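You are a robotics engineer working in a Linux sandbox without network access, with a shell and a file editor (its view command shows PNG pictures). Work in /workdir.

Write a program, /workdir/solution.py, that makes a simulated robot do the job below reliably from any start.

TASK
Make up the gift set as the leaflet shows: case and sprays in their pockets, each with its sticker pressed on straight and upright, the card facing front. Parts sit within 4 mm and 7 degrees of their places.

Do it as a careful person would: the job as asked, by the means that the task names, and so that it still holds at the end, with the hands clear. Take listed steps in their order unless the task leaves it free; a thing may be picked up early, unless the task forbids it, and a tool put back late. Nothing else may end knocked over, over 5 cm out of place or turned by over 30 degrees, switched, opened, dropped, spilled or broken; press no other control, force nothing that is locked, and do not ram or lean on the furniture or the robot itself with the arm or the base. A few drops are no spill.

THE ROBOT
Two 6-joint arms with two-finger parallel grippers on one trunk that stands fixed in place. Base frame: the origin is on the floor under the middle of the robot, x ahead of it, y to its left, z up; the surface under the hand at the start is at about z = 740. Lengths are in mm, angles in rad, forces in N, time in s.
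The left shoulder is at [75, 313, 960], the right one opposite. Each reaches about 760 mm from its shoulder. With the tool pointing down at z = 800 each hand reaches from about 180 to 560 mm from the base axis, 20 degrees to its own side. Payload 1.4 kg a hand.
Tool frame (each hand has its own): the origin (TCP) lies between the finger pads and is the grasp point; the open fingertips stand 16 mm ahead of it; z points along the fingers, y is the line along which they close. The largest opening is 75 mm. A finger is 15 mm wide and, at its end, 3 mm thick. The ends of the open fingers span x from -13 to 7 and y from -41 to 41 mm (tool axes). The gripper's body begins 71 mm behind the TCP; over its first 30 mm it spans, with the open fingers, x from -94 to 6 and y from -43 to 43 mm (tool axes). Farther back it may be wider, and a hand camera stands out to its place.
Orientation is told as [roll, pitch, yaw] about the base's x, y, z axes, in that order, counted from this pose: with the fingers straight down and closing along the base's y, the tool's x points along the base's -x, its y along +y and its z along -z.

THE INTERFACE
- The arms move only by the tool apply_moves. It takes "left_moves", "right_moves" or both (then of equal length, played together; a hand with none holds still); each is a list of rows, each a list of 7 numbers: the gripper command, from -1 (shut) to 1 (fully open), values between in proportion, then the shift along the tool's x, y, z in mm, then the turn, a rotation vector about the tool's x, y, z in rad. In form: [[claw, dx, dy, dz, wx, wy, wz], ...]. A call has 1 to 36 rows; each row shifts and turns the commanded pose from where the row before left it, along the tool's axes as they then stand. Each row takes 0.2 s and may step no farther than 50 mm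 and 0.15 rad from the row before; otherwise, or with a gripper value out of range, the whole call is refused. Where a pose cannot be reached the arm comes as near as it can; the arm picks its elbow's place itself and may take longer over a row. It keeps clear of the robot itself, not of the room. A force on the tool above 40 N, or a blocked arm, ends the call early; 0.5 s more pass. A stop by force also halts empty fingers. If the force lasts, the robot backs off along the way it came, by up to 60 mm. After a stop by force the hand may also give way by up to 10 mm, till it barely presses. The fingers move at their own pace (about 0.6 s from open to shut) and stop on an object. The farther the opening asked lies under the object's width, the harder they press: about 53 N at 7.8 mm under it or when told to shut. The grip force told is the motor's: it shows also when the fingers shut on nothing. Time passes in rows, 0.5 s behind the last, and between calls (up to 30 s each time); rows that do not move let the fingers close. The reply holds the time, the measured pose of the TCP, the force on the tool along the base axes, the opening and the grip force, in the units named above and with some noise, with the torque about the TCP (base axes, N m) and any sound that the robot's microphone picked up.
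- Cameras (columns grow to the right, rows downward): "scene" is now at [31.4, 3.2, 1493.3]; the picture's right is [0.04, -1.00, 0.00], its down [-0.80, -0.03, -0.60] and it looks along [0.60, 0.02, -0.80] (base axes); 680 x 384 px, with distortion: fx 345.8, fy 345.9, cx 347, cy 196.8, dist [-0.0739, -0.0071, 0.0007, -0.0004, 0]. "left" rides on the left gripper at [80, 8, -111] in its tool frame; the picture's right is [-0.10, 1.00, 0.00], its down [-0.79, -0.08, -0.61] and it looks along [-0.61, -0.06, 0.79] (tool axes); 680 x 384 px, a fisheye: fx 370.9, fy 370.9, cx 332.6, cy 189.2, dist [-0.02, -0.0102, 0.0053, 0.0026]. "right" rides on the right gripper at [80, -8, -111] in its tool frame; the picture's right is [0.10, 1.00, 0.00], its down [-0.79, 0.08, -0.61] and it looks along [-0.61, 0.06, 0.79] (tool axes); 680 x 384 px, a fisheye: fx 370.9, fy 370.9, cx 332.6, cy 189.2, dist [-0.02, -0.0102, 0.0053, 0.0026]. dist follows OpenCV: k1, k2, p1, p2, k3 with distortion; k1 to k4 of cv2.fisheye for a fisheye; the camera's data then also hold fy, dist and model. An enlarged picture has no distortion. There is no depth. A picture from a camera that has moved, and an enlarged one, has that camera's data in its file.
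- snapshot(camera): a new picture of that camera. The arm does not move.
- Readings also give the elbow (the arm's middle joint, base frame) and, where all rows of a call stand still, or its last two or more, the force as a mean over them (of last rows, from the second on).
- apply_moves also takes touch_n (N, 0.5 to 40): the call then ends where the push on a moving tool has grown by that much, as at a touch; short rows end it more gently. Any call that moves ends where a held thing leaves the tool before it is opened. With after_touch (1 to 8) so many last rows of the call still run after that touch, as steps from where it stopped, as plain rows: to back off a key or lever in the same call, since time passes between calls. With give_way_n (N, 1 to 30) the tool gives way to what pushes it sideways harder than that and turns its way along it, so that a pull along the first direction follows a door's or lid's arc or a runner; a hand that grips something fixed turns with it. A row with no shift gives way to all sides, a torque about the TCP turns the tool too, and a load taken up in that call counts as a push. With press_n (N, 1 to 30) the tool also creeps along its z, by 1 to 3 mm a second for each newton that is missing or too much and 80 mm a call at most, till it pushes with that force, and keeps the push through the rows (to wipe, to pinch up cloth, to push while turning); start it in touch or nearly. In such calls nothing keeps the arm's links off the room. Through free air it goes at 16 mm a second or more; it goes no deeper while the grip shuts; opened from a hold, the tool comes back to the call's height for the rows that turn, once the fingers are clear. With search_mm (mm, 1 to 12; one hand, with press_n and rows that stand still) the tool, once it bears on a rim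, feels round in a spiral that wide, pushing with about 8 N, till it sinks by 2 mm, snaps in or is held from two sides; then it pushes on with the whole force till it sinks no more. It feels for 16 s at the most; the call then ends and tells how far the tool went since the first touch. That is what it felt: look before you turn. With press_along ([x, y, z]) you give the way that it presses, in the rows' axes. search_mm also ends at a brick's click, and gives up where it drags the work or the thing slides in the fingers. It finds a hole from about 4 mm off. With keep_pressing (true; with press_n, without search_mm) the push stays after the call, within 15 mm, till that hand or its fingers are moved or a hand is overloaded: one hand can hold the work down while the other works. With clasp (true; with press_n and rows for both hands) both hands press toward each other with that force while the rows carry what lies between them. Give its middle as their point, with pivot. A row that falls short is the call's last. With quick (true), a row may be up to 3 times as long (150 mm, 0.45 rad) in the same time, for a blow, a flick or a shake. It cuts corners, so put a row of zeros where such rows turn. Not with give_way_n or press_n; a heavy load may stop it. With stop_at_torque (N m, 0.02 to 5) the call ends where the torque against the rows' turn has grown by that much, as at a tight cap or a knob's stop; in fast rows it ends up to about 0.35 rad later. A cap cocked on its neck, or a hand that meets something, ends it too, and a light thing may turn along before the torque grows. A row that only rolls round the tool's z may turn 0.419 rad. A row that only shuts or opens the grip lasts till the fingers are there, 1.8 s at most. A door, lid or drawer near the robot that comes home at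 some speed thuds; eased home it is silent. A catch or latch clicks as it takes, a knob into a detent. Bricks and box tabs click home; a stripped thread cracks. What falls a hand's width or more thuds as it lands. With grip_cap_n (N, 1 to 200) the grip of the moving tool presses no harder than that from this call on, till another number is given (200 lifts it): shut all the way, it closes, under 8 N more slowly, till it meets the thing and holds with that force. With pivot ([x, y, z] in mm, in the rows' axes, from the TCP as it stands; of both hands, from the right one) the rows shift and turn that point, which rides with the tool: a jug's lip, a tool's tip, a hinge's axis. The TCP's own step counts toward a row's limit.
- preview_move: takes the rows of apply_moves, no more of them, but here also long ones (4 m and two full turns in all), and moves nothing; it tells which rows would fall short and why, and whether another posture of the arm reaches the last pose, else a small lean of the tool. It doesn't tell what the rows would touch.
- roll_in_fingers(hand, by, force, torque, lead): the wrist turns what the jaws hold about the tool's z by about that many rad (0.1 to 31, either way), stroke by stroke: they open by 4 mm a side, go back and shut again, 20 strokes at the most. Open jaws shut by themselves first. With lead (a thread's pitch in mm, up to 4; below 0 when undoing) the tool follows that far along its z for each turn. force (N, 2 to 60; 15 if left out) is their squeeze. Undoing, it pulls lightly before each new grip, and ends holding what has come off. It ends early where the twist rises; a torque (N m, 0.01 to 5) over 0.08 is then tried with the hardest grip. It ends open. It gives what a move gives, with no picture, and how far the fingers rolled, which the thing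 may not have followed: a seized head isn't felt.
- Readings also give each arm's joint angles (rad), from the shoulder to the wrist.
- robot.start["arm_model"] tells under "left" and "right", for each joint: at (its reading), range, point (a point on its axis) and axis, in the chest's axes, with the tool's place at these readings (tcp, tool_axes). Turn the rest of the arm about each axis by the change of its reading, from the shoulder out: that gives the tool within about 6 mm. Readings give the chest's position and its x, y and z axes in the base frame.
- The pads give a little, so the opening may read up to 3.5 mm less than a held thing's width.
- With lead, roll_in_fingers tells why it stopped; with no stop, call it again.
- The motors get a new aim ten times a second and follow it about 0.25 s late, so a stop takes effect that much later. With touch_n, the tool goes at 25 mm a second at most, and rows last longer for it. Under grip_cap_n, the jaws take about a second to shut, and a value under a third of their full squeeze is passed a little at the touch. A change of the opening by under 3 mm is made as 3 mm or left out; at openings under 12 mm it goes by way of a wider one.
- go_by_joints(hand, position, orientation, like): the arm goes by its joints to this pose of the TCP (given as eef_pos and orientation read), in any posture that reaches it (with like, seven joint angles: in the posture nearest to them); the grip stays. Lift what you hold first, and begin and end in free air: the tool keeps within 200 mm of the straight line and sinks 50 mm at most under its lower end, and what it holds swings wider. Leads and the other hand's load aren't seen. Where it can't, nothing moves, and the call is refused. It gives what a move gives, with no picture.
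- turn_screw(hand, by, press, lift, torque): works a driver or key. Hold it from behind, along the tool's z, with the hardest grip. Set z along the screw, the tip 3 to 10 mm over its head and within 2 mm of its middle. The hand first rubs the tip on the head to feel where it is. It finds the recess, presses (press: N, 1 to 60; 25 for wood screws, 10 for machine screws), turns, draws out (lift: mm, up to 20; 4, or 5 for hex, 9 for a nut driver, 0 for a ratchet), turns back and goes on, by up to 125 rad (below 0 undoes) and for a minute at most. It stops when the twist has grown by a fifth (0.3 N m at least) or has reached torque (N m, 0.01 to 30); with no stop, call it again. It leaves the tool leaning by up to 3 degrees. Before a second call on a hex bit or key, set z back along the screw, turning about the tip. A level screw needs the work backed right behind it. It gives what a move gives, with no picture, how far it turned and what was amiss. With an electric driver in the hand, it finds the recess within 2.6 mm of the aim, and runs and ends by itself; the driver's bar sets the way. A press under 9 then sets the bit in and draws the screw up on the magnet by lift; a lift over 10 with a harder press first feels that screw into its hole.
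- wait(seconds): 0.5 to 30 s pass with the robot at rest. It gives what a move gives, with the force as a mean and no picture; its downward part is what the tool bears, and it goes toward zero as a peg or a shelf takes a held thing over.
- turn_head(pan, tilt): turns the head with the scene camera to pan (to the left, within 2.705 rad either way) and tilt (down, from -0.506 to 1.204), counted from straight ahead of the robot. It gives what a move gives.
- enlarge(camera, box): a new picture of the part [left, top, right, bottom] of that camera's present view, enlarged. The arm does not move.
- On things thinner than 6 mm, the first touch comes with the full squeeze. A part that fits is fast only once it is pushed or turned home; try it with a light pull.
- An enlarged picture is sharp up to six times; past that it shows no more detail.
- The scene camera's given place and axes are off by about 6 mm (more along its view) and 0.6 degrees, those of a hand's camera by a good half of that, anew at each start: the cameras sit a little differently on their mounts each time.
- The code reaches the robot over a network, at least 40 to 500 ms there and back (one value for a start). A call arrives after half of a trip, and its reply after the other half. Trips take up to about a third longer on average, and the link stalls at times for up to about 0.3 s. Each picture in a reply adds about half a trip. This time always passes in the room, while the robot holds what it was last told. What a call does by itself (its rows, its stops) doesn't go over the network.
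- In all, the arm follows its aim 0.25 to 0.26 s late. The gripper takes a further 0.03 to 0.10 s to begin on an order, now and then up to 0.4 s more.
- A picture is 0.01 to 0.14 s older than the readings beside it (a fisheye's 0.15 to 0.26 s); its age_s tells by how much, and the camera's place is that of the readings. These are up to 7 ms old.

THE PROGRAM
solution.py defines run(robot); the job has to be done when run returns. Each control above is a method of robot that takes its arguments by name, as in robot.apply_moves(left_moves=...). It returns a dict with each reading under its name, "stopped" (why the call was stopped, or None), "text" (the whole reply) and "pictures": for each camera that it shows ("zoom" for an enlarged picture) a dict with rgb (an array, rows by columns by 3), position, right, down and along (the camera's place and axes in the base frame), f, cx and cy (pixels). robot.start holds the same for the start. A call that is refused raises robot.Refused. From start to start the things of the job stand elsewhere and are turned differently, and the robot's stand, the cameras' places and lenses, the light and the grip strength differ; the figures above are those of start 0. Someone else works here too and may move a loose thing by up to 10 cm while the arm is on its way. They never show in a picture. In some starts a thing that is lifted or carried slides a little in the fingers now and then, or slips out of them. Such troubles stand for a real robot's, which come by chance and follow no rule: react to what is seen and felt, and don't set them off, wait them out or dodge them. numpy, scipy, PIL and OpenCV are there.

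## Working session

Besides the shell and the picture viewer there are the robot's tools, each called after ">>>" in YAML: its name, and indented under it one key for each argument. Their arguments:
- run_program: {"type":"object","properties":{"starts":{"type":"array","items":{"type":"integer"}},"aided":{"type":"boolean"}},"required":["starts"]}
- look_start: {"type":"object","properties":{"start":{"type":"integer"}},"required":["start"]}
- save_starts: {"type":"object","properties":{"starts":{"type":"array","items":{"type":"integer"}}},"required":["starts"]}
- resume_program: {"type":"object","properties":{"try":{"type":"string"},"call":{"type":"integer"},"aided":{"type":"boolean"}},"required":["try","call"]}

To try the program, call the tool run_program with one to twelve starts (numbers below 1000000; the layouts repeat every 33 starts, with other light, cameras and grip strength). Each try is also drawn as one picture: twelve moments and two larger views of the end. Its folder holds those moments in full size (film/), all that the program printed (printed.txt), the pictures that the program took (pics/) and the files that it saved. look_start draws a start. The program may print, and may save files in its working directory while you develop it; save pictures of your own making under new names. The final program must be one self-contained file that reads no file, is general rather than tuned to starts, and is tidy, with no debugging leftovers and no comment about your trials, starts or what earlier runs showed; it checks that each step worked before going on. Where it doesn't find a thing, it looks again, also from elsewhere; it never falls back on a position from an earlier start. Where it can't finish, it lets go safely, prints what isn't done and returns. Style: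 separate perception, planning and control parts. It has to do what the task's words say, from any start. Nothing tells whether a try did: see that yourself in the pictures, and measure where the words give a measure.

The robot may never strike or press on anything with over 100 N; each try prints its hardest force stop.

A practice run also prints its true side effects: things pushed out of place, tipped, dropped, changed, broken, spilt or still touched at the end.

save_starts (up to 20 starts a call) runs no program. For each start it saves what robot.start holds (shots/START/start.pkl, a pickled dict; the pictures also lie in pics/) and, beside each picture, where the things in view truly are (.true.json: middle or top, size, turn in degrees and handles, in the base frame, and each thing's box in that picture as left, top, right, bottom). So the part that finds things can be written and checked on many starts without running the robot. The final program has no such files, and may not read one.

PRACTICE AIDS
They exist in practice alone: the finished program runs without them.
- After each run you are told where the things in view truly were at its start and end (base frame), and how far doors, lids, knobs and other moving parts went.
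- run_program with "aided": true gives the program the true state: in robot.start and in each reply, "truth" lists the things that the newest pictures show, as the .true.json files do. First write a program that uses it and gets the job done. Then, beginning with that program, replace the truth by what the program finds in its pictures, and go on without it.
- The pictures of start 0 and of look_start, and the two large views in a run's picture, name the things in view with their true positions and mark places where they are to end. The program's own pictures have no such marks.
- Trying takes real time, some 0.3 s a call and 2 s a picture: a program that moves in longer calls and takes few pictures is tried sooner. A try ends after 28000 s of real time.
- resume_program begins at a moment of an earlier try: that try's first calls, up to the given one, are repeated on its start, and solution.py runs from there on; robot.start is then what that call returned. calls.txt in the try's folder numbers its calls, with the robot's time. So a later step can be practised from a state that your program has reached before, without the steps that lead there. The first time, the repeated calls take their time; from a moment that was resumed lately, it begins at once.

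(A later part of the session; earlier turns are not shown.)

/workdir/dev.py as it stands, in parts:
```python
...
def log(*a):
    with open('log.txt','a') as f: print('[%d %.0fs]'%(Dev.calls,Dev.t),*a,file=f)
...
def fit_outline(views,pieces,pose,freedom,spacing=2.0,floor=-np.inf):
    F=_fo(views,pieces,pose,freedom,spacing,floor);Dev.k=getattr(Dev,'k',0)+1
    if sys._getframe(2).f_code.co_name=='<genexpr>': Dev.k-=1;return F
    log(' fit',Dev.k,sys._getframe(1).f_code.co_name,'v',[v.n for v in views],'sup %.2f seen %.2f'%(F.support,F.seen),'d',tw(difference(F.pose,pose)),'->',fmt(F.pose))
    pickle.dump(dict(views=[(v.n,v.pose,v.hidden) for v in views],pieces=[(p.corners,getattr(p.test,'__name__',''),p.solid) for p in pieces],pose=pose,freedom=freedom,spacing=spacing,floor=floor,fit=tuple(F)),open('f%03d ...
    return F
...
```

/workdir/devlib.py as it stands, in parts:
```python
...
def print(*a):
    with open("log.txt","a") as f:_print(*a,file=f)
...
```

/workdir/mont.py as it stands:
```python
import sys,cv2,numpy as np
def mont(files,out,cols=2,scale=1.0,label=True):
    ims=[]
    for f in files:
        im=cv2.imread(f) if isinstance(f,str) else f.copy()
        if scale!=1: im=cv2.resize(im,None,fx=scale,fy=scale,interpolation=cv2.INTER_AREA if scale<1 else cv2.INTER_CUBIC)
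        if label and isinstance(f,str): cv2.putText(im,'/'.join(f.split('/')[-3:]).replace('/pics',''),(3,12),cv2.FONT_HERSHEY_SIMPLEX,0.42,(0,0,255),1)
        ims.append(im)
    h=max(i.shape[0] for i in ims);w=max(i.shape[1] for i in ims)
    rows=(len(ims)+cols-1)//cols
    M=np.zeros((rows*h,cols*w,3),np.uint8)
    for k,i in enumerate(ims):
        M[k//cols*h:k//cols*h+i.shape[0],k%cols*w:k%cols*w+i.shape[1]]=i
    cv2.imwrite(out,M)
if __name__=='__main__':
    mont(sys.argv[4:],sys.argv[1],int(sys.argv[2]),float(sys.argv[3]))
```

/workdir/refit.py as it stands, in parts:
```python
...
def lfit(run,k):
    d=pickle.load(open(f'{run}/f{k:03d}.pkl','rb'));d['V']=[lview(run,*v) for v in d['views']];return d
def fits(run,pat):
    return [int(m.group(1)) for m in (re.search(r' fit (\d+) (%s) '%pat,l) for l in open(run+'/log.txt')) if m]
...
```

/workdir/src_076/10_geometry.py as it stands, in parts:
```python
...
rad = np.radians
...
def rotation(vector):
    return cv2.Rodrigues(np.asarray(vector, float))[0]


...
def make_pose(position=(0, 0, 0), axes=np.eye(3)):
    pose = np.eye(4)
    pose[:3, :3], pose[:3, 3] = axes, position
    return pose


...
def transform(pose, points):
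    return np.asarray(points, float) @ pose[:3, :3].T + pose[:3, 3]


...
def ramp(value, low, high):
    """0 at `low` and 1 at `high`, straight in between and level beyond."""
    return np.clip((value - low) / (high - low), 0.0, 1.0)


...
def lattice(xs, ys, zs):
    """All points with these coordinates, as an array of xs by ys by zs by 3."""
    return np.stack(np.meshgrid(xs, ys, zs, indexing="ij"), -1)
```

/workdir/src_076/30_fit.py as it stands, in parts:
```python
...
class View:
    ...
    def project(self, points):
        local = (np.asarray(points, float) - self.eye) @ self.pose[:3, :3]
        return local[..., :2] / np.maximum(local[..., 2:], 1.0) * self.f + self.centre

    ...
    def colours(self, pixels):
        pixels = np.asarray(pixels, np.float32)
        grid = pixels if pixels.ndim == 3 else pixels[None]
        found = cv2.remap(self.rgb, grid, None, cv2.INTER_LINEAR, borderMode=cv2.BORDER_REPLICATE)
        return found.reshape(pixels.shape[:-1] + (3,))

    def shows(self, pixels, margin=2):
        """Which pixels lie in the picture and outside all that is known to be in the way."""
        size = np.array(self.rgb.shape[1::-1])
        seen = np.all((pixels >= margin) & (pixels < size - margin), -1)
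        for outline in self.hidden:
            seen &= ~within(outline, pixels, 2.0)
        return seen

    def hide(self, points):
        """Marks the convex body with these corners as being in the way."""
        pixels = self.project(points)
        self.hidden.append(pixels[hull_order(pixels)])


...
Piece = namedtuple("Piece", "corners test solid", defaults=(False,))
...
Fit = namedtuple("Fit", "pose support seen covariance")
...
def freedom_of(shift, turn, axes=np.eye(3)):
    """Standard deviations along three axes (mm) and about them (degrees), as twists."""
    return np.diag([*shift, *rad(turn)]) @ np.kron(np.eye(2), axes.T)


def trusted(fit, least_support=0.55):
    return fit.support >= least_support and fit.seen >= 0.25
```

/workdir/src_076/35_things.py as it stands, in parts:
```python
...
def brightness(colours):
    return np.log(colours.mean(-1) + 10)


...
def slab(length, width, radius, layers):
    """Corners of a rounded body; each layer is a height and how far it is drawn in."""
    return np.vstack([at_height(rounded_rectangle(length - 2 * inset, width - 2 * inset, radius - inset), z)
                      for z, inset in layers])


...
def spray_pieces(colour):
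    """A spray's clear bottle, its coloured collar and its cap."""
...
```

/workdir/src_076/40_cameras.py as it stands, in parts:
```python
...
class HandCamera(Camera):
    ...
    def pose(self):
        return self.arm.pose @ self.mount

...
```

View /workdir/pics/a.png

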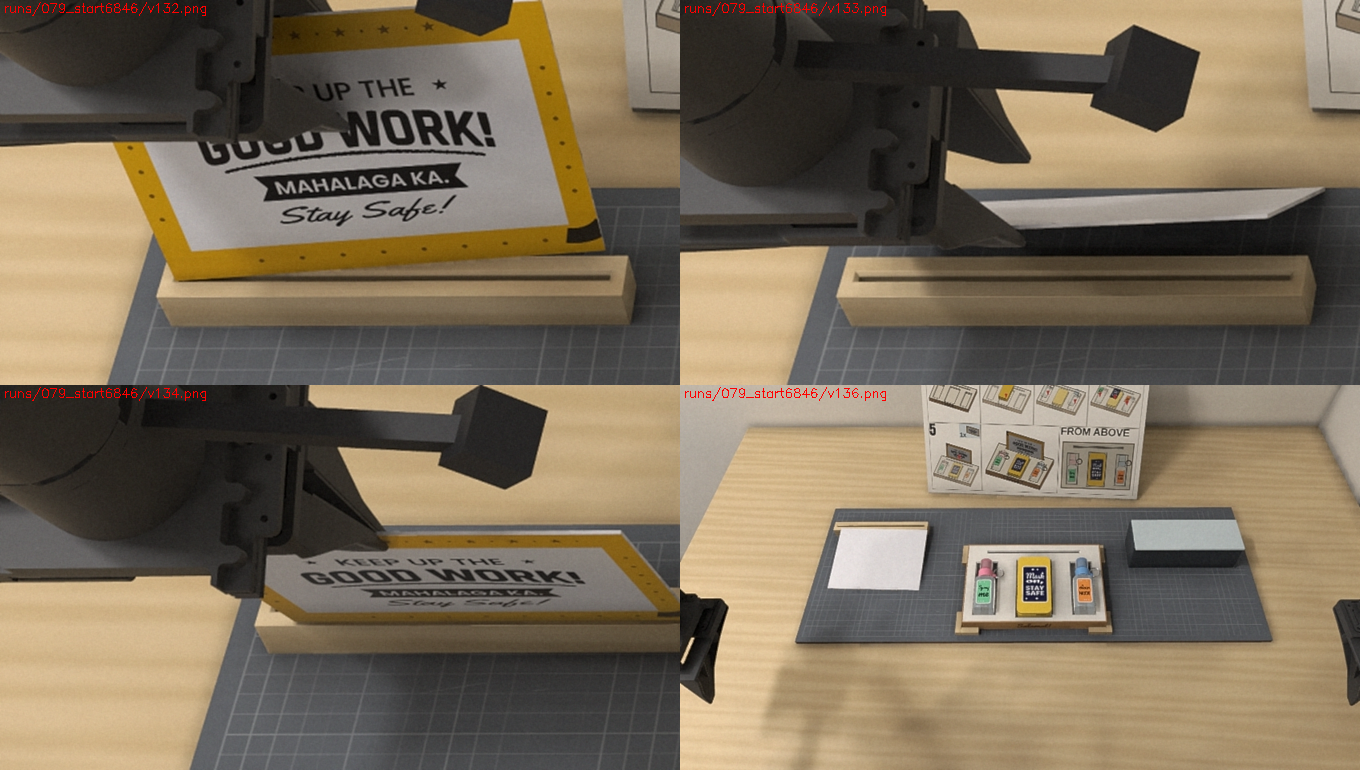

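```bash
cd /workdir; grep -n "" runs/079_start7009/log.txt | sed -n '45,100p' | cut -c1-230; cat src/40_cameras.py | head -130; cat refit.py
```

```text
45:[71 102s] CHECKPOINT blue call 71
46:[74 107s]  fit 28 fit_landmark v [38] sup 0.71 seen 1.00 d [-1.8 -0.2 -0.6] [-0.1  0.2 -0.1]deg -> [495.7   5.2 771.4] rpy[-0.1  0.2  0.1]
47:[75 107s]  fit 29 fit_landmark v [39] sup 0.70 seen 1.00 d [-0.1 -0.  -0. ] [-0.  -0.  -0.1]deg -> [497.4   5.4 772. ] rpy[-0.  -0.   0.1]
48:[75 107s] > PartStep approach
49:[77 120s] > PartStep refit
50:[78 120s]  fit 30 fit_part v [40] sup 0.98 seen 1.00 d [ 2.6  2.5 -1.6] [-0.2 -0.4 -0.1]deg -> [493.6 279.6 764.6] rpy[ 0.  -0.1  4.2]
51:[78 120s]    refit TRUE [ -3.5 271.5  -7. ] yaw 4 tilt 0 | believed [ -3.1 274.2  -7.4] rpy[ 0.  -0.1  4.1]
52:[79 122s] > PartStep refit
53:[80 122s]  fit 31 fit_part v [41] sup 0.92 seen 1.00 d [-0.3  0.  -1. ] [0.4 0.1 0.3]deg -> [493.3 279.6 763.6] rpy[0.4 0.  4.5]
54:[80 122s]    refit TRUE [ -3.5 271.5  -7. ] yaw 4 tilt 0 | believed [ -3.5 274.2  -8.4] rpy[0.4 0.  4.4]
55:[82 126s]    approach [-20.    0.   14.9] rpy[180.  30. 180.] goal [485.7 -76.6 777. ] rpy[0.  0.  0.2]
56:[84 129s] > PartStep look_at_load
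57:[85 129s]  fit 32 look_at_load v [42] sup 0.89 seen 0.71 d [ 0.8 -0.1  1.4] [ 0.5 -0.1  0.1]deg -> [491.5 278.6 802.6] rpy[1.1 0.7 4.4]
58:[85 129s]    look_at_load TRUE [ -6.5 271.5  31. ] yaw 4 tilt 1 | believed [ -5.2 273.2  30.6] rpy[1.1 0.7 4.3] held [-11.8  -0.2  23. ] rpy[-179.4  -29.9  179.9]
59:[85 129s] > PartStep put
60:[87 135s] STOPPED apply_moves stopped in row 13 (left hand): the held thing left the tool; the commanded pose is now the measured one
61:[87 135s] TEXT ['stopped in row 13 (left hand): the held thing left the tool; the commanded pose is now the measured one']
62:[88 136s] TROUBLE the left arm was stopped: stopped in row 13 (left hand): the held thing left the tool; the commanded pose is now the measured one
63:[88 136s] > PartStep recover
64:[89 138s] > PartStep let_go
65:[94 151s]  fit 33 align_head v [43] sup 0.99 seen 1.00 d [-0.7 -0.3  0. ] [ 0.  -0.  -0.1]deg -> [496.8   5.1 772. ] rpy[ 0.  -0.   0.1]
66:[96 151s]  fit 34 fit_part v [45] sup 0.99 seen 1.00 d [-0.2 -0.1  1.7] [-0.2  0.1  0. ]deg -> [521.  174.8 766.7] rpy[-0.2  0.1 -0.6]
67:[99 160s]  fit 35 fit_landmark v [46] sup 0.68 seen 0.91 d [-1.1 -1.9 -3.2] [-0.4  0.2 -0.1]deg -> [496.5   3.5 768.8] rpy[-0.4  0.2  0.1]
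68:[100 160s]  fit 36 fit_landmark v [47] sup 0.70 seen 0.91 d [-0.2 -0.   0. ] [-0. -0. -0.]deg -> [497.3   5.4 772. ] rpy[-0.  -0.   0.1]
69:[100 160s] > PartStep approach
70:[102 174s] > PartStep refit
71:[103 174s]  fit 37 fit_part v [48] sup 0.95 seen 1.00 d [ 1.8  1.  -2.2] [ 0.1 -0.1 -0. ]deg -> [522.8 175.8 764.5] rpy[-0.  -0.  -0.6]
72:[103 174s]    refit TRUE [ 19.  171.7   1. ] yaw 69 tilt 90 | believed [ 25.8 170.3  -7.5] rpy[-0.  -0.  -0.8]
73:[104 176s] > PartStep refit
74:[105 176s]  fit 38 fit_part v [49] sup 0.96 seen 1.00 d [ 0.  -0.4 -0.2] [ 0.3 -0.1  0.1]deg -> [522.8 175.4 764.3] rpy[ 0.2 -0.1 -0.5]
75:[105 176s]    refit TRUE [ 19.  171.7   1. ] yaw 69 tilt 90 | believed [ 25.8 169.9  -7.7] rpy[ 0.2 -0.1 -0.7]
76:[106 178s]    approach [-20.    0.   14.9] rpy[180.  30. 180.] goal [485.7 -76.6 777. ] rpy[0.  0.  0.2]
77:[108 182s] > PartStep look_at_load
78:[109 182s]  fit 39 look_at_load v [50] sup 0.85 seen 0.70 d [ 0.4 -0.2  0.2] [ 0.8  0.4 -0. ]deg -> [522.1 176.3 801.6] rpy[ 1.   0.7 -0.7]
79:[109 182s]    look_at_load TRUE [ 18.8 173.1  37. ] yaw 74 tilt 90 | believed [ 25.1 170.8  29.6] rpy[ 1.   0.7 -0.8] held [-8.2 -0.2 21.3] rpy[-179.2  -30.4 -180. ]
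80:[109 182s] > PartStep put
81:[111 188s] > PartStep look_at_load
82:[112 188s]  fit 40 fit_landmark v [51] sup 0.90 seen 0.33 d [-2.3 -1.4 -0.1] [-0.2  0.1 -0. ]deg -> [495.2   4.  771.9] rpy[-0.2  0.1  0.1]
83:[114 188s]  fit 41 look_at_load v [51, 52] sup 0.72 seen 0.80 d [ 0.4 -0.1 -0.5] [ 0.1 -0.3  0.2]deg -> [484.1 -73.3 813.1] rpy[0.9 0.3 0.1]
84:[114 188s]    look_at_load TRUE [-21.2 -77.8  49. ] yaw 73 tilt 90 | believed [-13.6 -78.7  41.1] rpy[ 0.9  0.3 -0. ] held [-8.3 -0.2 22. ] rpy[-179.   -30.1  179.7]
85:[115 190s] > PartStep look_at_load
86:[116 190s]  fit 42 fit_landmark v [53] sup 0.69 seen 0.25 d [0.2 1.2 1.1] [-0.  -0.1  0. ]deg -> [497.7   6.6 773.1] rpy[-0.  -0.1  0.2]
87:[117 190s]  fit 43 look_at_load v [53, 54] sup 0.69 seen 0.80 d [-0.6  0.2  0.7] [-0.4 -0.  -0. ]deg -> [482.1 -74.7 792. ] rpy[0.1 0.5 0. ]
88:[117 190s]    look_at_load TRUE [-22.3 -81.8  27. ] yaw 104 tilt 90 | believed [-15.7 -80.1  20. ] rpy[ 0.1  0.5 -0.1] held [-8.2 -0.  21.1] rpy[-179.4  -30.   179.8]
89:[121 196s] > PartStep let_go
90:[126 203s]  fit 44 fit_landmark v [55] sup 0.89 seen 0.70 d [ 0.1 -0.7  1.3] [-0.2 -0.1 -0. ]deg -> [497.6   4.8 773.3] rpy[-0.2 -0.1  0.1]
91:[126 203s] > PartStep refit
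92:[128 203s]  fit 45 fit_part v [56, 57] sup 0.83 seen 0.67 d [-0.9  0.7 -0. ] [ 0.4 -0.3 -0.4]deg -> [484.8 -75.9 777. ] rpy[ 0.4 -0.3 -0.2]
93:[128 203s]    refit TRUE [-18.5 -76.9  13. ] yaw 47 tilt 90 | believed [-12.9 -81.3   5. ] rpy[ 0.4 -0.3 -0.4]
94:[128 203s] CHECKPOINT pink call 128
95:[131 207s]  fit 46 fit_landmark v [58] sup 0.79 seen 0.91 d [0.6 2.1 3.1] [ 0.4 -0.2 -0. ]deg -> [498.1   7.5 775.1] rpy[ 0.4 -0.2  0.1]
96:[132 207s]  fit 47 fit_landmark v [59] sup 0.80 seen 0.91 d [0.1 0.1 0.1] [ 0.1  0.  -0.1]deg -> [497.6   5.6 772.1] rpy[0.1 0.  0.1]
97:[132 207s] > PartStep approach
98:[134 221s] > PartStep refit
99:[135 221s]  fit 48 fit_part v [60] sup 0.97 seen 1.00 d [ 1.9  3.1 -3.9] [ 2.1 -1.  -0.2]deg -> [497.5 358.1 762.9] rpy[ 1.  -0.4 -4.8]
100:[135 221s]    refit TRUE [  0.7 349.5  -7. ] yaw -5 tilt 0 | believed [  1.  352.7  -9.1] rpy[ 1.  -0.4 -5. ]
# ---------------------------------------------------------------------------
# Perception: the cameras
# ---------------------------------------------------------------------------

def picture_pose(picture):
    axes = np.column_stack([picture["right"], picture["down"], picture["along"]])
    return make_pose(picture["position"], Rotation.from_matrix(axes).as_matrix())


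class Lens:
    """Tells which part of a camera's picture to enlarge."""

    def __init__(self, picture):
        self.size = np.array(np.shape(picture["rgb"])[1::-1])
        self.focal = np.array([picture["f"], picture.get("fy", picture["f"])])
        self.centre = np.array([picture["cx"], picture["cy"]])
        self.bend = picture.get("dist", [0, 0])[:2]
        self.fisheye = picture.get("model") == "fisheye"

    def pixels(self, slopes):
        """Where rays with these slopes meet the distorted picture."""
        slope = norm(slopes, axis=-1, keepdims=True) + 1e-9
        radius = np.arctan(slope) if self.fisheye else np.minimum(slope, 1.4)
        radius = radius * (1 + self.bend[0] * radius ** 2 + self.bend[1] * radius ** 4)
        return slopes / slope * radius * self.focal + self.centre

    def window(self, camera, points, margin):
        """A box whose enlargement shows the points with a margin (mm) around them."""
        local = transform(inverse(camera), points)
        depth = np.maximum(local[:, 2:], 30.0)
        low = np.clip(((local[:, :2] - margin) / depth).min(0), -1.15, 1.0)
        high = np.clip(((local[:, :2] + margin) / depth).max(0), low + 0.12, 1.15)
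        if self.fisheye:
            middle, half = (low + high) / 2, (high - low).max() / 2
            middle[1] = np.clip(middle[1], -0.45, 0.45)
            half = np.array([half, min(half, 0.52 - abs(middle[1]))])
            low, high = middle - half, middle + half
        low, high = self.pixels(np.array([low, high]))
        low = np.clip(low, 0, self.size - 20)
        return [int(value) for value in (*low, *np.clip(high, low + 12, self.size))]


class Camera:
    """What all cameras share: a colour balance, taken from the white top of the box."""

    WHITE_SPOTS = np.array([[x, y, 0] for x in range(-64, 56, 4) for y in (-107, -47, 47, 107)], float)
    gains = None

    def balance(self, view, box):
        pixels = view.project(transform(box, self.WHITE_SPOTS))
        if self.gains is None and view.shows(pixels).sum() > 20:
            white = np.median(view.colours(pixels[view.shows(pixels)]), 0)
            self.gains = white.mean() / white


class HandCamera(Camera):
    """The camera on a hand. Its pictures are placed by the hand's calibrated pose."""

    def __init__(self, robot, arm):
        self.robot, self.arm = robot, arm
        picture = robot.start["pictures"][arm.side]
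        self.lens = Lens(picture)
        self.given_mount = self.mount = inverse(arm.read_pose) @ picture_pose(picture)

    @property
    def pose(self):
        return self.arm.pose @ self.mount

    def look(self, points, margin=15.0):
        """A picture of these points, taken with the arm at rest."""
        for _ in range(3):
            before = self.arm.read_pose[:3, 3]
            box = self.lens.window(self.pose, points, margin)
            picture = self.robot.enlarge(camera=self.arm.side, box=box)["pictures"]["zoom"]
            self.arm.note_pose(picture_pose(picture) @ inverse(self.given_mount))
            if norm(self.arm.read_pose[:3, 3] - before) < 1.0:
                break
        view = View(picture, self.pose, self.gains)
        for body in gripper_bodies(self.arm.gap):
            view.hide(transform(self.arm.pose, body))
        return view

    def find_mount(self):
        """Finds how the camera sits on the hand, from the outline of the open fingers."""
        fingers = [finger_sections(self.arm.gap, side) for side in (-1, 1)]
        view = self.look(transform(self.arm.pose, np.vstack([finger[0] for finger in fingers])), 35.0)
        view.pose, view.hidden = self.mount, []
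        view.hide(cuboid((-90, -90, -35), (12, 90, -35)))
        pieces = [Piece(np.vstack(sections), darker_inside, True)
                  for finger in fingers for sections in (finger[:3], finger[2:4])]
        freedom = [np.concatenate([axis * 4.0, [0, 0, 0]]) for axis in (X, Y, Z)]
        freedom += [turn_about(axis * 0.004, view.eye, np.zeros(3)) for axis in (X, Y, Z)]
        fit = fit_outline([view], pieces, np.eye(4), freedom, 1.0)
        if fit.support > 0.5:
            self.mount = inverse(fit.pose) @ self.mount
        return fit.support > 0.5

    def fit_landmark(self, view, pieces, pose, floor=-np.inf):
        """Corrects the arm's calibration by a thing whose pose is known. Returns whether it could."""
        arm, origin = self.arm, pose[:3, 3]
        freedom = np.linalg.cholesky(arm.calibration.doubt(arm.joints, origin)).T * 1.3
        fit = fit_outline([view], pieces, pose, freedom, floor=floor)
        if fit.support < 0.6 or fit.seen < 0.2:
            return False
        arm.calibration.correct(arm.joints, origin, -difference(fit.pose, pose), fit.covariance)
        view.pose = self.pose
        return True


class HeadCamera(Camera):
    """The camera on the head."""

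    def __init__(self, robot):
        self.robot = robot
        self.lens = Lens(robot.start["pictures"]["scene"])
        self.pose = picture_pose(robot.start["pictures"]["scene"])

    def turn(self, pan, tilt):
        self.robot.turn_head(pan=pan, tilt=tilt)
        self.robot.wait(seconds=0.5)
        self.pose = picture_pose(self.robot.snapshot(camera="scene")["pictures"]["scene"])

    def look(self, points, margin=15.0):
        """A picture of these points."""
        reply = self.robot.enlarge(camera="scene", box=self.lens.window(self.pose, points, margin))
        return View(reply["pictures"]["zoom"], self.pose, self.gains)
# refit.py: re-runs saved fits with the present source
import sys,glob,pickle,re
import numpy as np
for f in sorted(glob.glob('/workdir/src/*.py')): exec(open(f).read())
np.set_printoptions(precision=1,suppress=True,linewidth=200)
def rundir(r): return sorted(glob.glob(f'/workdir/runs/{r}*'))[0]
def lview(run,n,pose=None,hid=None):
    d=pickle.load(open(f'{run}/v{n:03d}.pkl','rb'));d['rgb']=cv2.imread(f'{run}/v{n:03d}.png')[...,::-1]
    v=View(d,d['pose'] if pose is None else pose,d['gains']);v.raw=np.ascontiguousarray(d['rgb'][...,::-1]);v.truth=d['truth'];v.n=n;v.hidden=hid or [];return v
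def lfit(run,k):
    d=pickle.load(open(f'{run}/f{k:03d}.pkl','rb'));d['V']=[lview(run,*v) for v in d['views']];return d
def fits(run,pat):
    return [int(m.group(1)) for m in (re.search(r' fit (\d+) (%s) '%pat,l) for l in open(run+'/log.txt')) if m]
def tp(v,name):
    t=[x for k,x in v.truth.items() if name in k]
    if not t: return None
    t=t[0];return flat_pose(t['centre'],rad(t['yaw']+90))@make_pose([0,7.5*('spray' in t['name']),0])
def tw(e): return '%s %s'%(e[:3].round(1),np.degrees(e[3:]).round(1))
from mont import mont
def hitsim(v,pieces,pose,sp=2.,floor=-np.inf):
    im=v.raw.copy()
    for pc,(P,N) in zip(pieces,outline_samples(v,pieces,pose,sp)):
        s=v.shows(v.project(P))&(P[:,2]>floor)
        if not s.any(): continue
        P,N=P[s],N[s];N=N*v.grain(P);U=v.project(P);o,st=edge_candidates(v,U,N,4,pc.test,3)
        for u,n,oo,ss in zip(U,N,o,st):
            h=(ss*np.exp(-.5*oo**2)).max()
            cv2.circle(im,tuple(int(x) for x in u*8),14,(0,255,0) if h>.25 else (0,0,255) if ss.max()<.25 else (255,0,255),-1,cv2.LINE_AA,3)
    return im
class _U(pickle.Unpickler):
    def persistent_load(s,i): return None if i=='robot' else (PARTS+STICKERS)[int(i[2:])] if i[0]=='T' else globals()[i[2:]]
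    def find_class(s,m,n): return globals()[n] if n in globals() and not m.startswith(('numpy','scipy','builtins','copyreg')) else super().find_class(m,n)
def cp(r,name): return _U(open(rundir(r)+'/cp_%s.pkl'%name,'rb')).load()[1]
```

```bash
cd /workdir; R=runs/079_start7009; python mont.py pics/a.png 4 0.55 $R/v040.png $R/v041.png $R/v048.png $R/v049.png $R/v056.png $R/v060.png $R/v045.png $R/v057.png
```

```text
(no output)
```

View /workdir/pics/a.png

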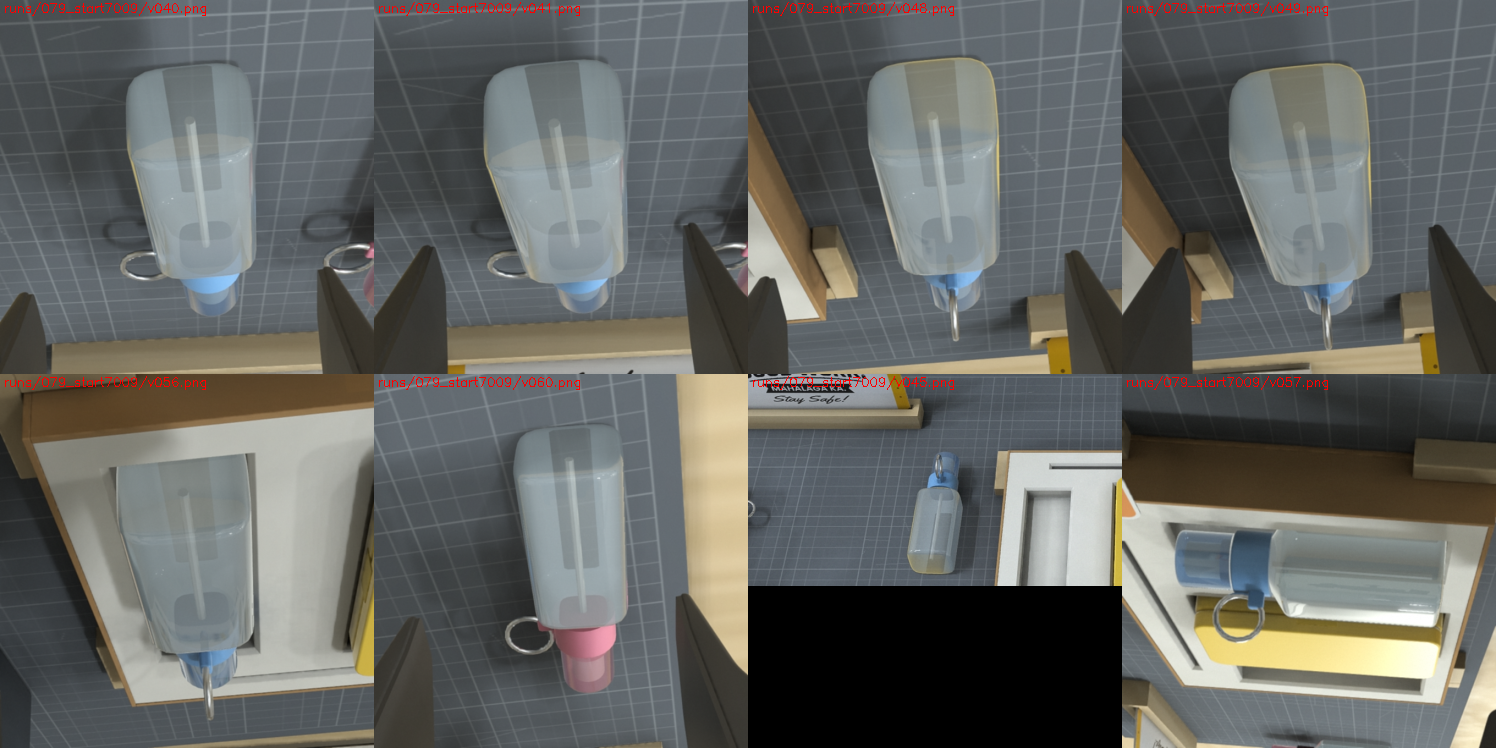

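```bash
cd /workdir; cat src/10_geometry.py | sed -n 1,104p; cat > t41.py <<'EOF'
from refit import *
def shiny(inside,outside): return ramp(np.abs(brightness(inside)-brightness(outside)),0.04,0.2)
RING=[Piece(slab(21,21,10.5,[(0,0)])+[26,-22,0],shiny)]
def score(v,pose,roll):
    P=pose@make_pose([0,0,0],rotation(X*rad(roll)))
    h=list(v.hidden);v.hide(transform(pose,spray_pieces(blue)[0].corners));v.hide(transform(pose,spray_pieces(blue)[1].corners))
    f=fit_outline([v],RING,P,freedom_of((0.7,0.7,0.7),(0,0,0)),1.0);v.hidden=h
    return f.support,f.seen
out=[]
for run in sorted(glob.glob('runs/07[69]_*')):
    for k in fits(run,'fit_part'):
        d=lfit(run,k)
        if len(d['pieces'])!=3: continue
        F=Fit(*d['fit'])
        if not trusted(F): continue
        for i,v in enumerate(d['V']):
            kind='head' if v.raw.shape[0]!=v.raw.shape[1] else 'side' if i else 'hand'
            out.append((run,k,v.n,kind,F.pose[2,3],*score(v,F.pose,0),*score(v,F.pose,180)))
pickle.dump(out,open('t41.pkl','wb'))
np.set_printoptions(precision=2)
for kind in('head','hand','side'):
  for box in (0,1):
    o=[r for r in out if r[3]==kind and (r[4]>772)==box]
    if not o: continue
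    a=np.array([r[5:] for r in o]);print(kind,box,len(o),'sup0',np.percentile(a[:,0],[0,2,10,50]),'seen0',np.percentile(a[:,1],[0,2,10,50]),'sup180',np.percentile(a[:,2],[50,90,98,100]))
    for r in sorted(o,key=lambda r:r[5])[:5]: print('   ',r[0][5:],r[1:3],np.array(r[5:]))
EOF
time python t41.py
```

```text
# ---------------------------------------------------------------------------
# Geometry: poses are 4 x 4 matrices, twists are (shift in mm, turn in rad)
# ---------------------------------------------------------------------------

X, Y, Z = np.eye(3)
TOOL_DOWN = np.diag([-1.0, 1.0, -1.0])
norm = np.linalg.norm
rad = np.radians


def unit(vector):
    vector = np.asarray(vector, float)
    return vector / norm(vector)


def rotation(vector):
    return cv2.Rodrigues(np.asarray(vector, float))[0]


def rotation_vector(matrix):
    return Rotation.from_matrix(matrix).as_rotvec()


def make_pose(position=(0, 0, 0), axes=np.eye(3)):
    pose = np.eye(4)
    pose[:3, :3], pose[:3, 3] = axes, position
    return pose


def flat_pose(position, yaw):
    return make_pose(position, rotation(Z * yaw))


def axes_from(z, y):
    """Axes with the given z and a y as near as possible to the given one."""
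    z = unit(z)
    y = unit(y - z * np.dot(y, z))
    return np.column_stack([np.cross(y, z), y, z])


def inverse(pose):
    return make_pose(-pose[:3, :3].T @ pose[:3, 3], pose[:3, :3].T)


def transform(pose, points):
    return np.asarray(points, float) @ pose[:3, :3].T + pose[:3, 3]


def shifted(pose, shift):
    return make_pose(pose[:3, 3] + shift, pose[:3, :3])


def displaced(pose, twist):
    """The pose shifted, and turned about its own origin, in base axes."""
    return make_pose(pose[:3, 3] + twist[:3], rotation(twist[3:]) @ pose[:3, :3])


def difference(pose, reference):
    """The twist that takes the reference to the pose."""
    turn = rotation_vector(pose[:3, :3] @ reference[:3, :3].T)
    return np.concatenate([pose[:3, 3] - reference[:3, 3], turn])


def turn_about(axis, centre, point):
    """The twist at a point that a turn about an axis through a centre makes."""
    return np.concatenate([np.cross(axis, point - centre), axis])


def yaw_of(pose):
    return np.arctan2(pose[1, 0], pose[0, 0])


def upright(pose):
    return flat_pose(pose[:3, 3], yaw_of(pose))


def ramp(value, low, high):
    """0 at `low` and 1 at `high`, straight in between and level beyond."""
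    return np.clip((value - low) / (high - low), 0.0, 1.0)


def rounded_rectangle(length, width, radius=0.0):
    """Outline points (x along the length, y along the width)."""
    arc = np.linspace(0, np.pi / 2, 6) if radius else np.array([np.pi / 4])
    points = []
    for quarter, signs in enumerate([(1, 1), (-1, 1), (-1, -1), (1, -1)]):
        angles = arc + quarter * np.pi / 2
        corner = np.array(signs) * [length / 2 - radius, width / 2 - radius]
        points.append(corner + radius * np.column_stack([np.cos(angles), np.sin(angles)]))
    return np.vstack(points)


def at_height(outline, z):
    return np.column_stack([outline, np.full(len(outline), float(z))])


def cuboid(low, high):
    """The corners of a block, from two opposite ones."""
    return np.array(list(product(*zip(low, high))), float)


def lattice(xs, ys, zs):
    """All points with these coordinates, as an array of xs by ys by zs by 3."""
    return np.stack(np.meshgrid(xs, ys, zs, indexing="ij"), -1)
head 0 51 sup0 [0.24 0.61 0.74 0.83] seen0 [0.5  0.52 0.65 0.8 ] sup180 [0.24 0.33 0.41 0.51]
    079_start7009 (34, 45) [0.24 0.88 0.07 0.7 ]
    079_start6968 (6, 10) [0.61 0.67 0.35 0.73]
    076_start3714 (6, 10) [0.66 0.58 0.26 0.71]
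    076_start3470 (6, 10) [0.67 0.65 0.25 0.73]
    079_start6916 (6, 10) [0.68 0.58 0.29 0.74]
hand 0 111 sup0 [0.24 0.52 0.68 0.86] seen0 [0.45 0.49 0.55 0.71] sup180 [0.21 0.44 0.51 0.52]
    079_start7009 (37, 48) [0.24 0.68 0.05 0.67]
    079_start7009 (38, 49) [0.33 0.59 0.09 0.65]
    076_start3333 (50, 64) [0.51 0.83 0.25 0.95]
    079_start6930 (50, 64) [0.55 0.8  0.26 1.  ]
    076_start3333 (45, 59) [0.56 0.86 0.32 0.89]
hand 1 48 sup0 [0.19 0.43 0.59 0.71] seen0 [0.45 0.48 0.57 0.65] sup180 [0.14 0.23 0.27 0.34]
    079_start7009 (45, 56) [0.19 0.64 0.07 0.68]
    076_start3333 (70, 85) [0.45 0.71 0.23 0.79]
    076_start3610 (49, 60) [0.54 0.7  0.22 0.83]
    076_start3540 (49, 60) [0.56 0.65 0.22 0.89]
    079_start6916 (49, 60) [0.58 0.8  0.22 0.98]
side 1 48 sup0 [0.39 0.79 0.87 0.92] seen0 [0.39 0.41 0.41 0.48] sup180 [0.   0.   0.94 0.95]
    079_start7009 (45, 57) [0.39 0.55 0.   0.  ]
    076_start3540 (38, 49) [0.82 0.58 0.   0.  ]
    076_start3436 (38, 49) [0.84 0.56 0.   0.  ]
    079_start6740 (49, 61) [0.85 0.41 0.   0.  ]
    076_start3470 (38, 49) [0.86 0.56 0.78 0.35]
real	0m47.324s
user	0m44.385s
sys	0m2.157s
```

```bash
cd /workdir; cat > t41.py <<'EOF'
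from refit import *
def score(v,pose,roll,R=9.5,w=2.4):
    P=pose@make_pose([0,0,0],rotation(X*rad(roll)))
    angles=rad(np.arange(150,391,12))
    rays=np.column_stack([np.cos(angles),np.sin(angles),0*angles])
    best=0
    for c in lattice(np.arange(24,28.1,.5),np.arange(-24.5,-20.4,.5),[0]).reshape(-1,3):
        px=v.project(transform(P,c+np.array([R-w,R,R+w])[:,None,None]*rays))
        a,b,d=brightness(v.colours(px))
        ridge=np.maximum(b-np.maximum(a,d),np.minimum(a,d)-b)
        s=np.mean(ramp(ridge,0.03,0.15)*v.shows(px[1]))
        if s>best: best,bc=s,c
    return best
out=[];ims=[]
for run in sorted(glob.glob('runs/07[69]_*')):
    for k in fits(run,'fit_part'):
        d=lfit(run,k)
        if len(d['pieces'])!=3: continue
        F=Fit(*d['fit'])
        if not trusted(F): continue
        for i,v in enumerate(d['V']):
            kind='head' if v.raw.shape[0]!=v.raw.shape[1] else 'side' if i else 'hand'
            if kind=='side': continue
            out.append((run,k,v.n,kind,F.pose[2,3],score(v,F.pose,0),score(v,F.pose,180)))
            if len(ims)<400:
                g=lattice(np.arange(6,46,.25),np.arange(-42,-2,.25),[0])[:,:,0]
                ims.append((out[-1],v.colours(v.project(transform(F.pose,g)))[...,::-1].clip(0,255).astype(np.uint8)))
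np.set_printoptions(precision=2)
rows=[]
for kind in('head','hand'):
  for box in (0,1):
    o=[r for r in out if r[3]==kind and (r[4]>772)==box]
    if not o: continue
    a=np.array([r[5:] for r in o]);print(kind,box,len(o),'s0',np.percentile(a[:,0],[0,2,10,50]),'s180',np.percentile(a[:,1],[50,90,98,100]))
    for r in sorted(o,key=lambda r:r[5])[:5]: print('   ',r[0][5:],r[1:3],np.array(r[5:]))
    s=sorted([x for x in ims if x[0] in o],key=lambda x:x[0][5]);rows.append(np.hstack([x[1] for x in s[:6]+s[-2:]]))
cv2.imwrite('pics/a.png',np.vstack(rows))
EOF
time python t41.py
```

```text
head 0 51 s0 [0.17 0.5  0.79 1.  ] s180 [0.11 0.22 0.23 0.24]
    079_start7009 (34, 45) [0.17 0.11]
    076_start3368 (6, 10) [0.5 0. ]
    076_start3714 (6, 10) [0.66 0.01]
    079_start6916 (6, 10) [0.67 0.16]
    076_start3644 (6, 10) [0.78 0.17]
hand 0 111 s0 [0.13 0.59 0.76 0.93] s180 [0.17 0.28 0.37 0.41]
    079_start7009 (37, 48) [0.13 0.19]
    079_start7009 (38, 49) [0.26 0.16]
    079_start6634 (31, 41) [0.59 0.18]
    076_start3470 (31, 41) [0.59 0.13]
    079_start6705 (30, 40) [0.63 0.17]
hand 1 48 s0 [0.07 0.4  0.5  0.6 ] s180 [0.1  0.14 0.15 0.19]
    079_start7009 (45, 56) [0.07 0.14]
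    076_start3470 (38, 48) [0.42 0.15]
    079_start6968 (38, 48) [0.45 0.12]
    079_start6846 (38, 48) [0.48 0.13]
    076_start3505 (38, 48) [0.49 0.1 ]
real	0m40.691s
user	0m38.896s
sys	0m1.581s
```

View /workdir/pics/a.png

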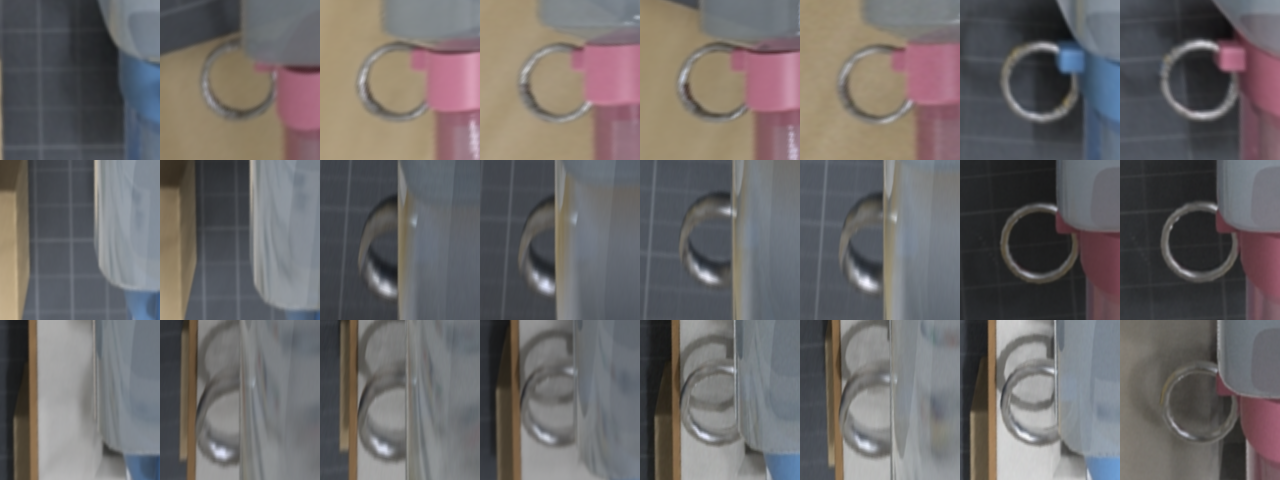

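```bash
cd /workdir; cat > t42.py <<'EOF'
from refit import *
def score(view,pose,roll=0):
    pose=pose@make_pose([0,0,0],rotation(X*rad(roll)))
    angles = rad(np.arange(160, 381, 10))
    rays = np.column_stack([np.cos(angles), np.sin(angles), 0 * angles])
    best = 0.0
    for middle in lattice(np.arange(23, 29.1, 0.75), np.arange(-26, -18, 0.75), [0]).reshape(-1, 3):
        circles = middle + np.array([7.0, 9.5, 12.0])[:, None, None] * rays
        inner, wire, outer = np.log(view.colours(view.project(transform(pose, circles))) + 10)
        ridge = np.sum((wire - inner) * (wire - outer), 1)
        best = max(best, np.mean(ramp(ridge, 0.01, 0.05)))
    return best
out=[];ims=[]
for run in sorted(glob.glob('runs/07[069]_*')+glob.glob('runs/069_*')):
    for k in fits(run,'fit_part'):
        d=lfit(run,k)
        if len(d['pieces'])!=3 or len(d['V'])<2: continue
        F=Fit(*d['fit'])
        if not trusted(F): continue
        for i,v in enumerate(d['V']):
            out.append((run,k,v.n,i,F.pose[1,3]>15,score(v,F.pose,0),score(v,F.pose,180),score(v,F.pose,-90)))
            g=lattice(np.arange(6,46,.25),np.arange(-42,-2,.25),[0])[:,:,0]
            ims.append((out[-1],v.colours(v.project(transform(F.pose,g)))[...,::-1].clip(0,255).astype(np.uint8)))
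np.set_printoptions(precision=2)
rows=[]
for kind in(0,1):
  for box in (0,1):
    o=[r for r in out if r[3]==kind and r[4]==box]
    if not o: continue
    a=np.array([r[5:] for r in o]);print(kind,box,len(o),'s0',np.percentile(a[:,0],[0,2,10,50]),'s180',np.percentile(a[:,1],[50,90,98,100]),'up',np.percentile(a[:,2],[50,90,98,100]))
    for r in sorted(o,key=lambda r:r[5])[:4]: print('   ',r[0][5:],r[1:3],np.array(r[5:]))
    s=sorted([x for x in ims if x[0] in o],key=lambda x:x[0][5]);rows.append(np.hstack([x[1] for x in s[:6]+s[-2:]]))
cv2.imwrite('pics/a.png',np.vstack(rows))
EOF
time python t42.py
```

```text
0 0 48 s0 [0.23 0.5  0.61 0.68] s180 [0.12 0.14 0.17 0.17] up [0.24 0.59 0.61 0.62]
    079_start7009 (45, 56) [0.23 0.09 0.32]
    069_start33 (59, 73) [0.52 0.17 0.61]
    079_start6880 (38, 48) [0.56 0.09 0.49]
    079_start6634 (38, 48) [0.58 0.13 0.09]
0 1 48 s0 [0.54 0.68 0.71 0.78] s180 [0.13 0.18 0.21 0.22] up [0.48 0.52 0.53 0.53]
    069_start33 (73, 89) [0.54 0.09 0.3 ]
    079_start6776 (49, 60) [0.68 0.07 0.43]
    070_start39 (56, 68) [0.7  0.16 0.49]
    069_start38 (49, 60) [0.7  0.19 0.44]
1 0 48 s0 [0.24 0.69 0.76 0.83] s180 [0.53 0.65 0.69 0.7 ] up [0.14 0.21 0.28 0.91]
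    079_start7009 (45, 57) [0.24 0.56 0.91]
    079_start6968 (38, 49) [0.72 0.55 0.15]
    079_start6930 (59, 74) [0.73 0.54 0.18]
    076_start3470 (38, 49) [0.74 0.62 0.12]
1 1 48 s0 [0.75 0.81 0.85 0.89] s180 [0.38 0.4  0.4  0.42] up [0.13 0.16 0.18 0.18]
    069_start51 (49, 61) [0.75 0.39 0.11]
    079_start6810 (49, 61) [0.82 0.4  0.15]
    069_start46 (49, 61) [0.83 0.36 0.18]
    076_start3680 (49, 61) [0.83 0.4  0.11]
real	0m45.774s
user	0m39.527s
sys	0m3.622s
```

View /workdir/pics/a.png

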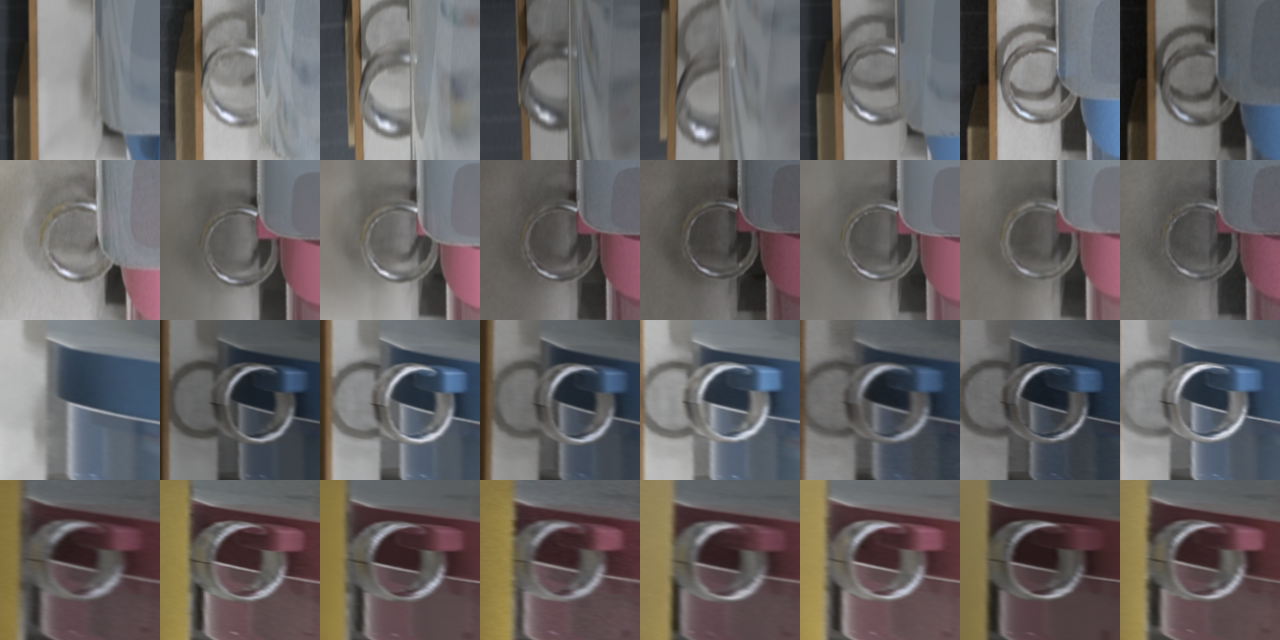

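```bash
cd /workdir; cp -r src src_079; grep -h -A1 "CardStep take_up" runs/07[69]_*/log.txt | grep RAISED | cut -d' ' -f3- | awk '{print $2,$(NF)}' | sort | uniq -c | sort -k2,2n -k3,3n | tr '\n' ';'; echo; cat ed.py; cat exp_full.py; cat exp_card.py; cat build.sh; cat src/62_plan_sticker.py | head -30
```

```text
      1 0.0 29;      1 5.25 20;      1 5.25 21;      1 5.5 24;      1 5.75 22;      1 5.75 26;      1 6.0 22;      1 6.25 20;      1 6.5 19;      1 6.5 21;      1 6.75 21;      1 7.0 22;      1 7.0 24;      1 7.25 20;      1 7.25 21;      1 7.5 22;      1 7.75 21;      1 8.25 21;      1 8.5 20;      1 8.75 22;      1 9.75 21;      1 10.0 20;      1 10.0 25;      1 10.0 46;
def sub(f,*pairs):
    f='/workdir/'+f;s=open(f).read()
    for a,b in zip(pairs[::2],pairs[1::2]):
        assert s.count(a)==1,(f,a,s.count(a))
        s=s.replace(a,b)
    open(f,'w').write(s)
def between(f,a,b,new):
    f='/workdir/'+f;s=open(f).read();assert s.count(a)==1,(f,a,s.count(a));i=s.index(a);j=s.index(b,i+1) if b else len(s)
    open(f,'w').write(s[:i]+new+s[j:])
def final_truth():
    T=Dev.robot.truth
    if not T: return
    B=shifted(tpose('gift box')[0],[0,0,12]);out=[]
    for p,k in zip(PARTS,('mask case','blue pocket','pink pocket')):
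        P,tilt=tpose(k);P=inverse(B)@P;out.append('%s %s y%.0f t%s'%(k[:4],(P[:3,3]-[POCKET_X,p.pocket,p.size[2]/2-p.depth]).round(0),np.degrees(yaw_of(P)),tilt))
        s=[s for s in STICKERS if s.part is p][0];S,tilt=tpose(s.name);S=inverse(B)@S
        out.append('%s %s y%.0f t%s'%(s.name[:3],(S[:3,3]-[POCKET_X+s.middle,p.pocket,p.size[2]-p.depth]).round(0),np.degrees(yaw_of(S)),tilt))
    C,tilt=tpose('card');C=inverse(B)@C;out.append('card %s y%.0f t%s'%((C[:3,3]-[SLOT_X,0,42]).round(0),np.degrees(yaw_of(C)),tilt))
    log('FINAL',' | '.join(out).replace('.',''))
_co=carry_out
def carry_out(step):
    checkpoint(step.aim.split()[1]+('_st' if 'sticker' in step.aim else ''),step.workplace);_co(step)
_run=run
def run(robot):
    _run(Spy(robot));final_truth()
def run(robot):
    robot=Spy(robot);W=Workplace(robot);W.prepare();S=CardStep(W);checkpoint('card',W)
    carry_out(S);log('END',tcard(S))
    # stress: tip the card over to each side and straighten again
    g=S.regrip.grasp
    for way in (1,-1):
        W.watch_from_side();l=S.lean(S.onlookers);T=nudging_pose(W.scene,l,S.slant,g)
        W.travel(S.arm,shifted(T,[-8,0,40]));S.arm.grip(44);S.arm.move(T,5.0);S.arm.grip(22)
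        for k in range(6):
            T[0,3]=S.arm.pose[0,3]+way*(1+1.5*abs(4.8*way-l));S.arm.move(T,3.0);l=S.lean(S.onlookers)
            if way*l>3.8: break
        S.arm.grip(44);S.arm.move(shifted(T,[-8,0,32]),6.0);log('TIPPED',way)
        S.straighten(g);log('STRAIGHT')
    W.rest(S.arm);log('END',S.is_done(),tcard(S))
cd /workdir; python3 mk.py dev
# ---------------------------------------------------------------------------
# Planning: how to peel a sticker, lay it and press it on
# ---------------------------------------------------------------------------

PINCH_PITCH, LAYING_PITCH, LAID_SLOPE = rad(25), rad(20), rad(11)
BITE = 11.0
PRESSING_FORCE = 9.0


def tip_pose(position, axes):
    """The tool's pose with its fingertips at a position."""
    return make_pose(position, axes) @ make_pose([0, 0, -TIP])


def pinch_pose(position, pitch=PINCH_PITCH):
    """The tool reaching forward and a little down, with one finger above the other."""
    return tip_pose(position, axes_from(rotation(Y * pitch) @ X, -Z))


def peeling_path(sticker):
    """Tool poses in the sticker's frame that lift it off its liner, from the pinch on."""
    start, free = X * (BITE - sticker.size[0] / 2), sticker.size[0] - BITE
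    return [pinch_pose(start + free * np.array([ahead, 0, up]))
            for ahead, up in [(0, 0), (0.03, 0.12), (0.09, 0.3), (0.2, 0.52), (0.37, 0.8), (0.54, 1.15), (0.54, 1.6)]]


def offered_pose(sticker, height, slope=LAYING_PITCH):
    """A sticker's pose in the frame of its place when it slopes down to its far end, which is at a height."""
    end = X * sticker.size[0] / 2
    return make_pose(end + Z * height, rotation(Y * slope)) @ make_pose(-end)
```

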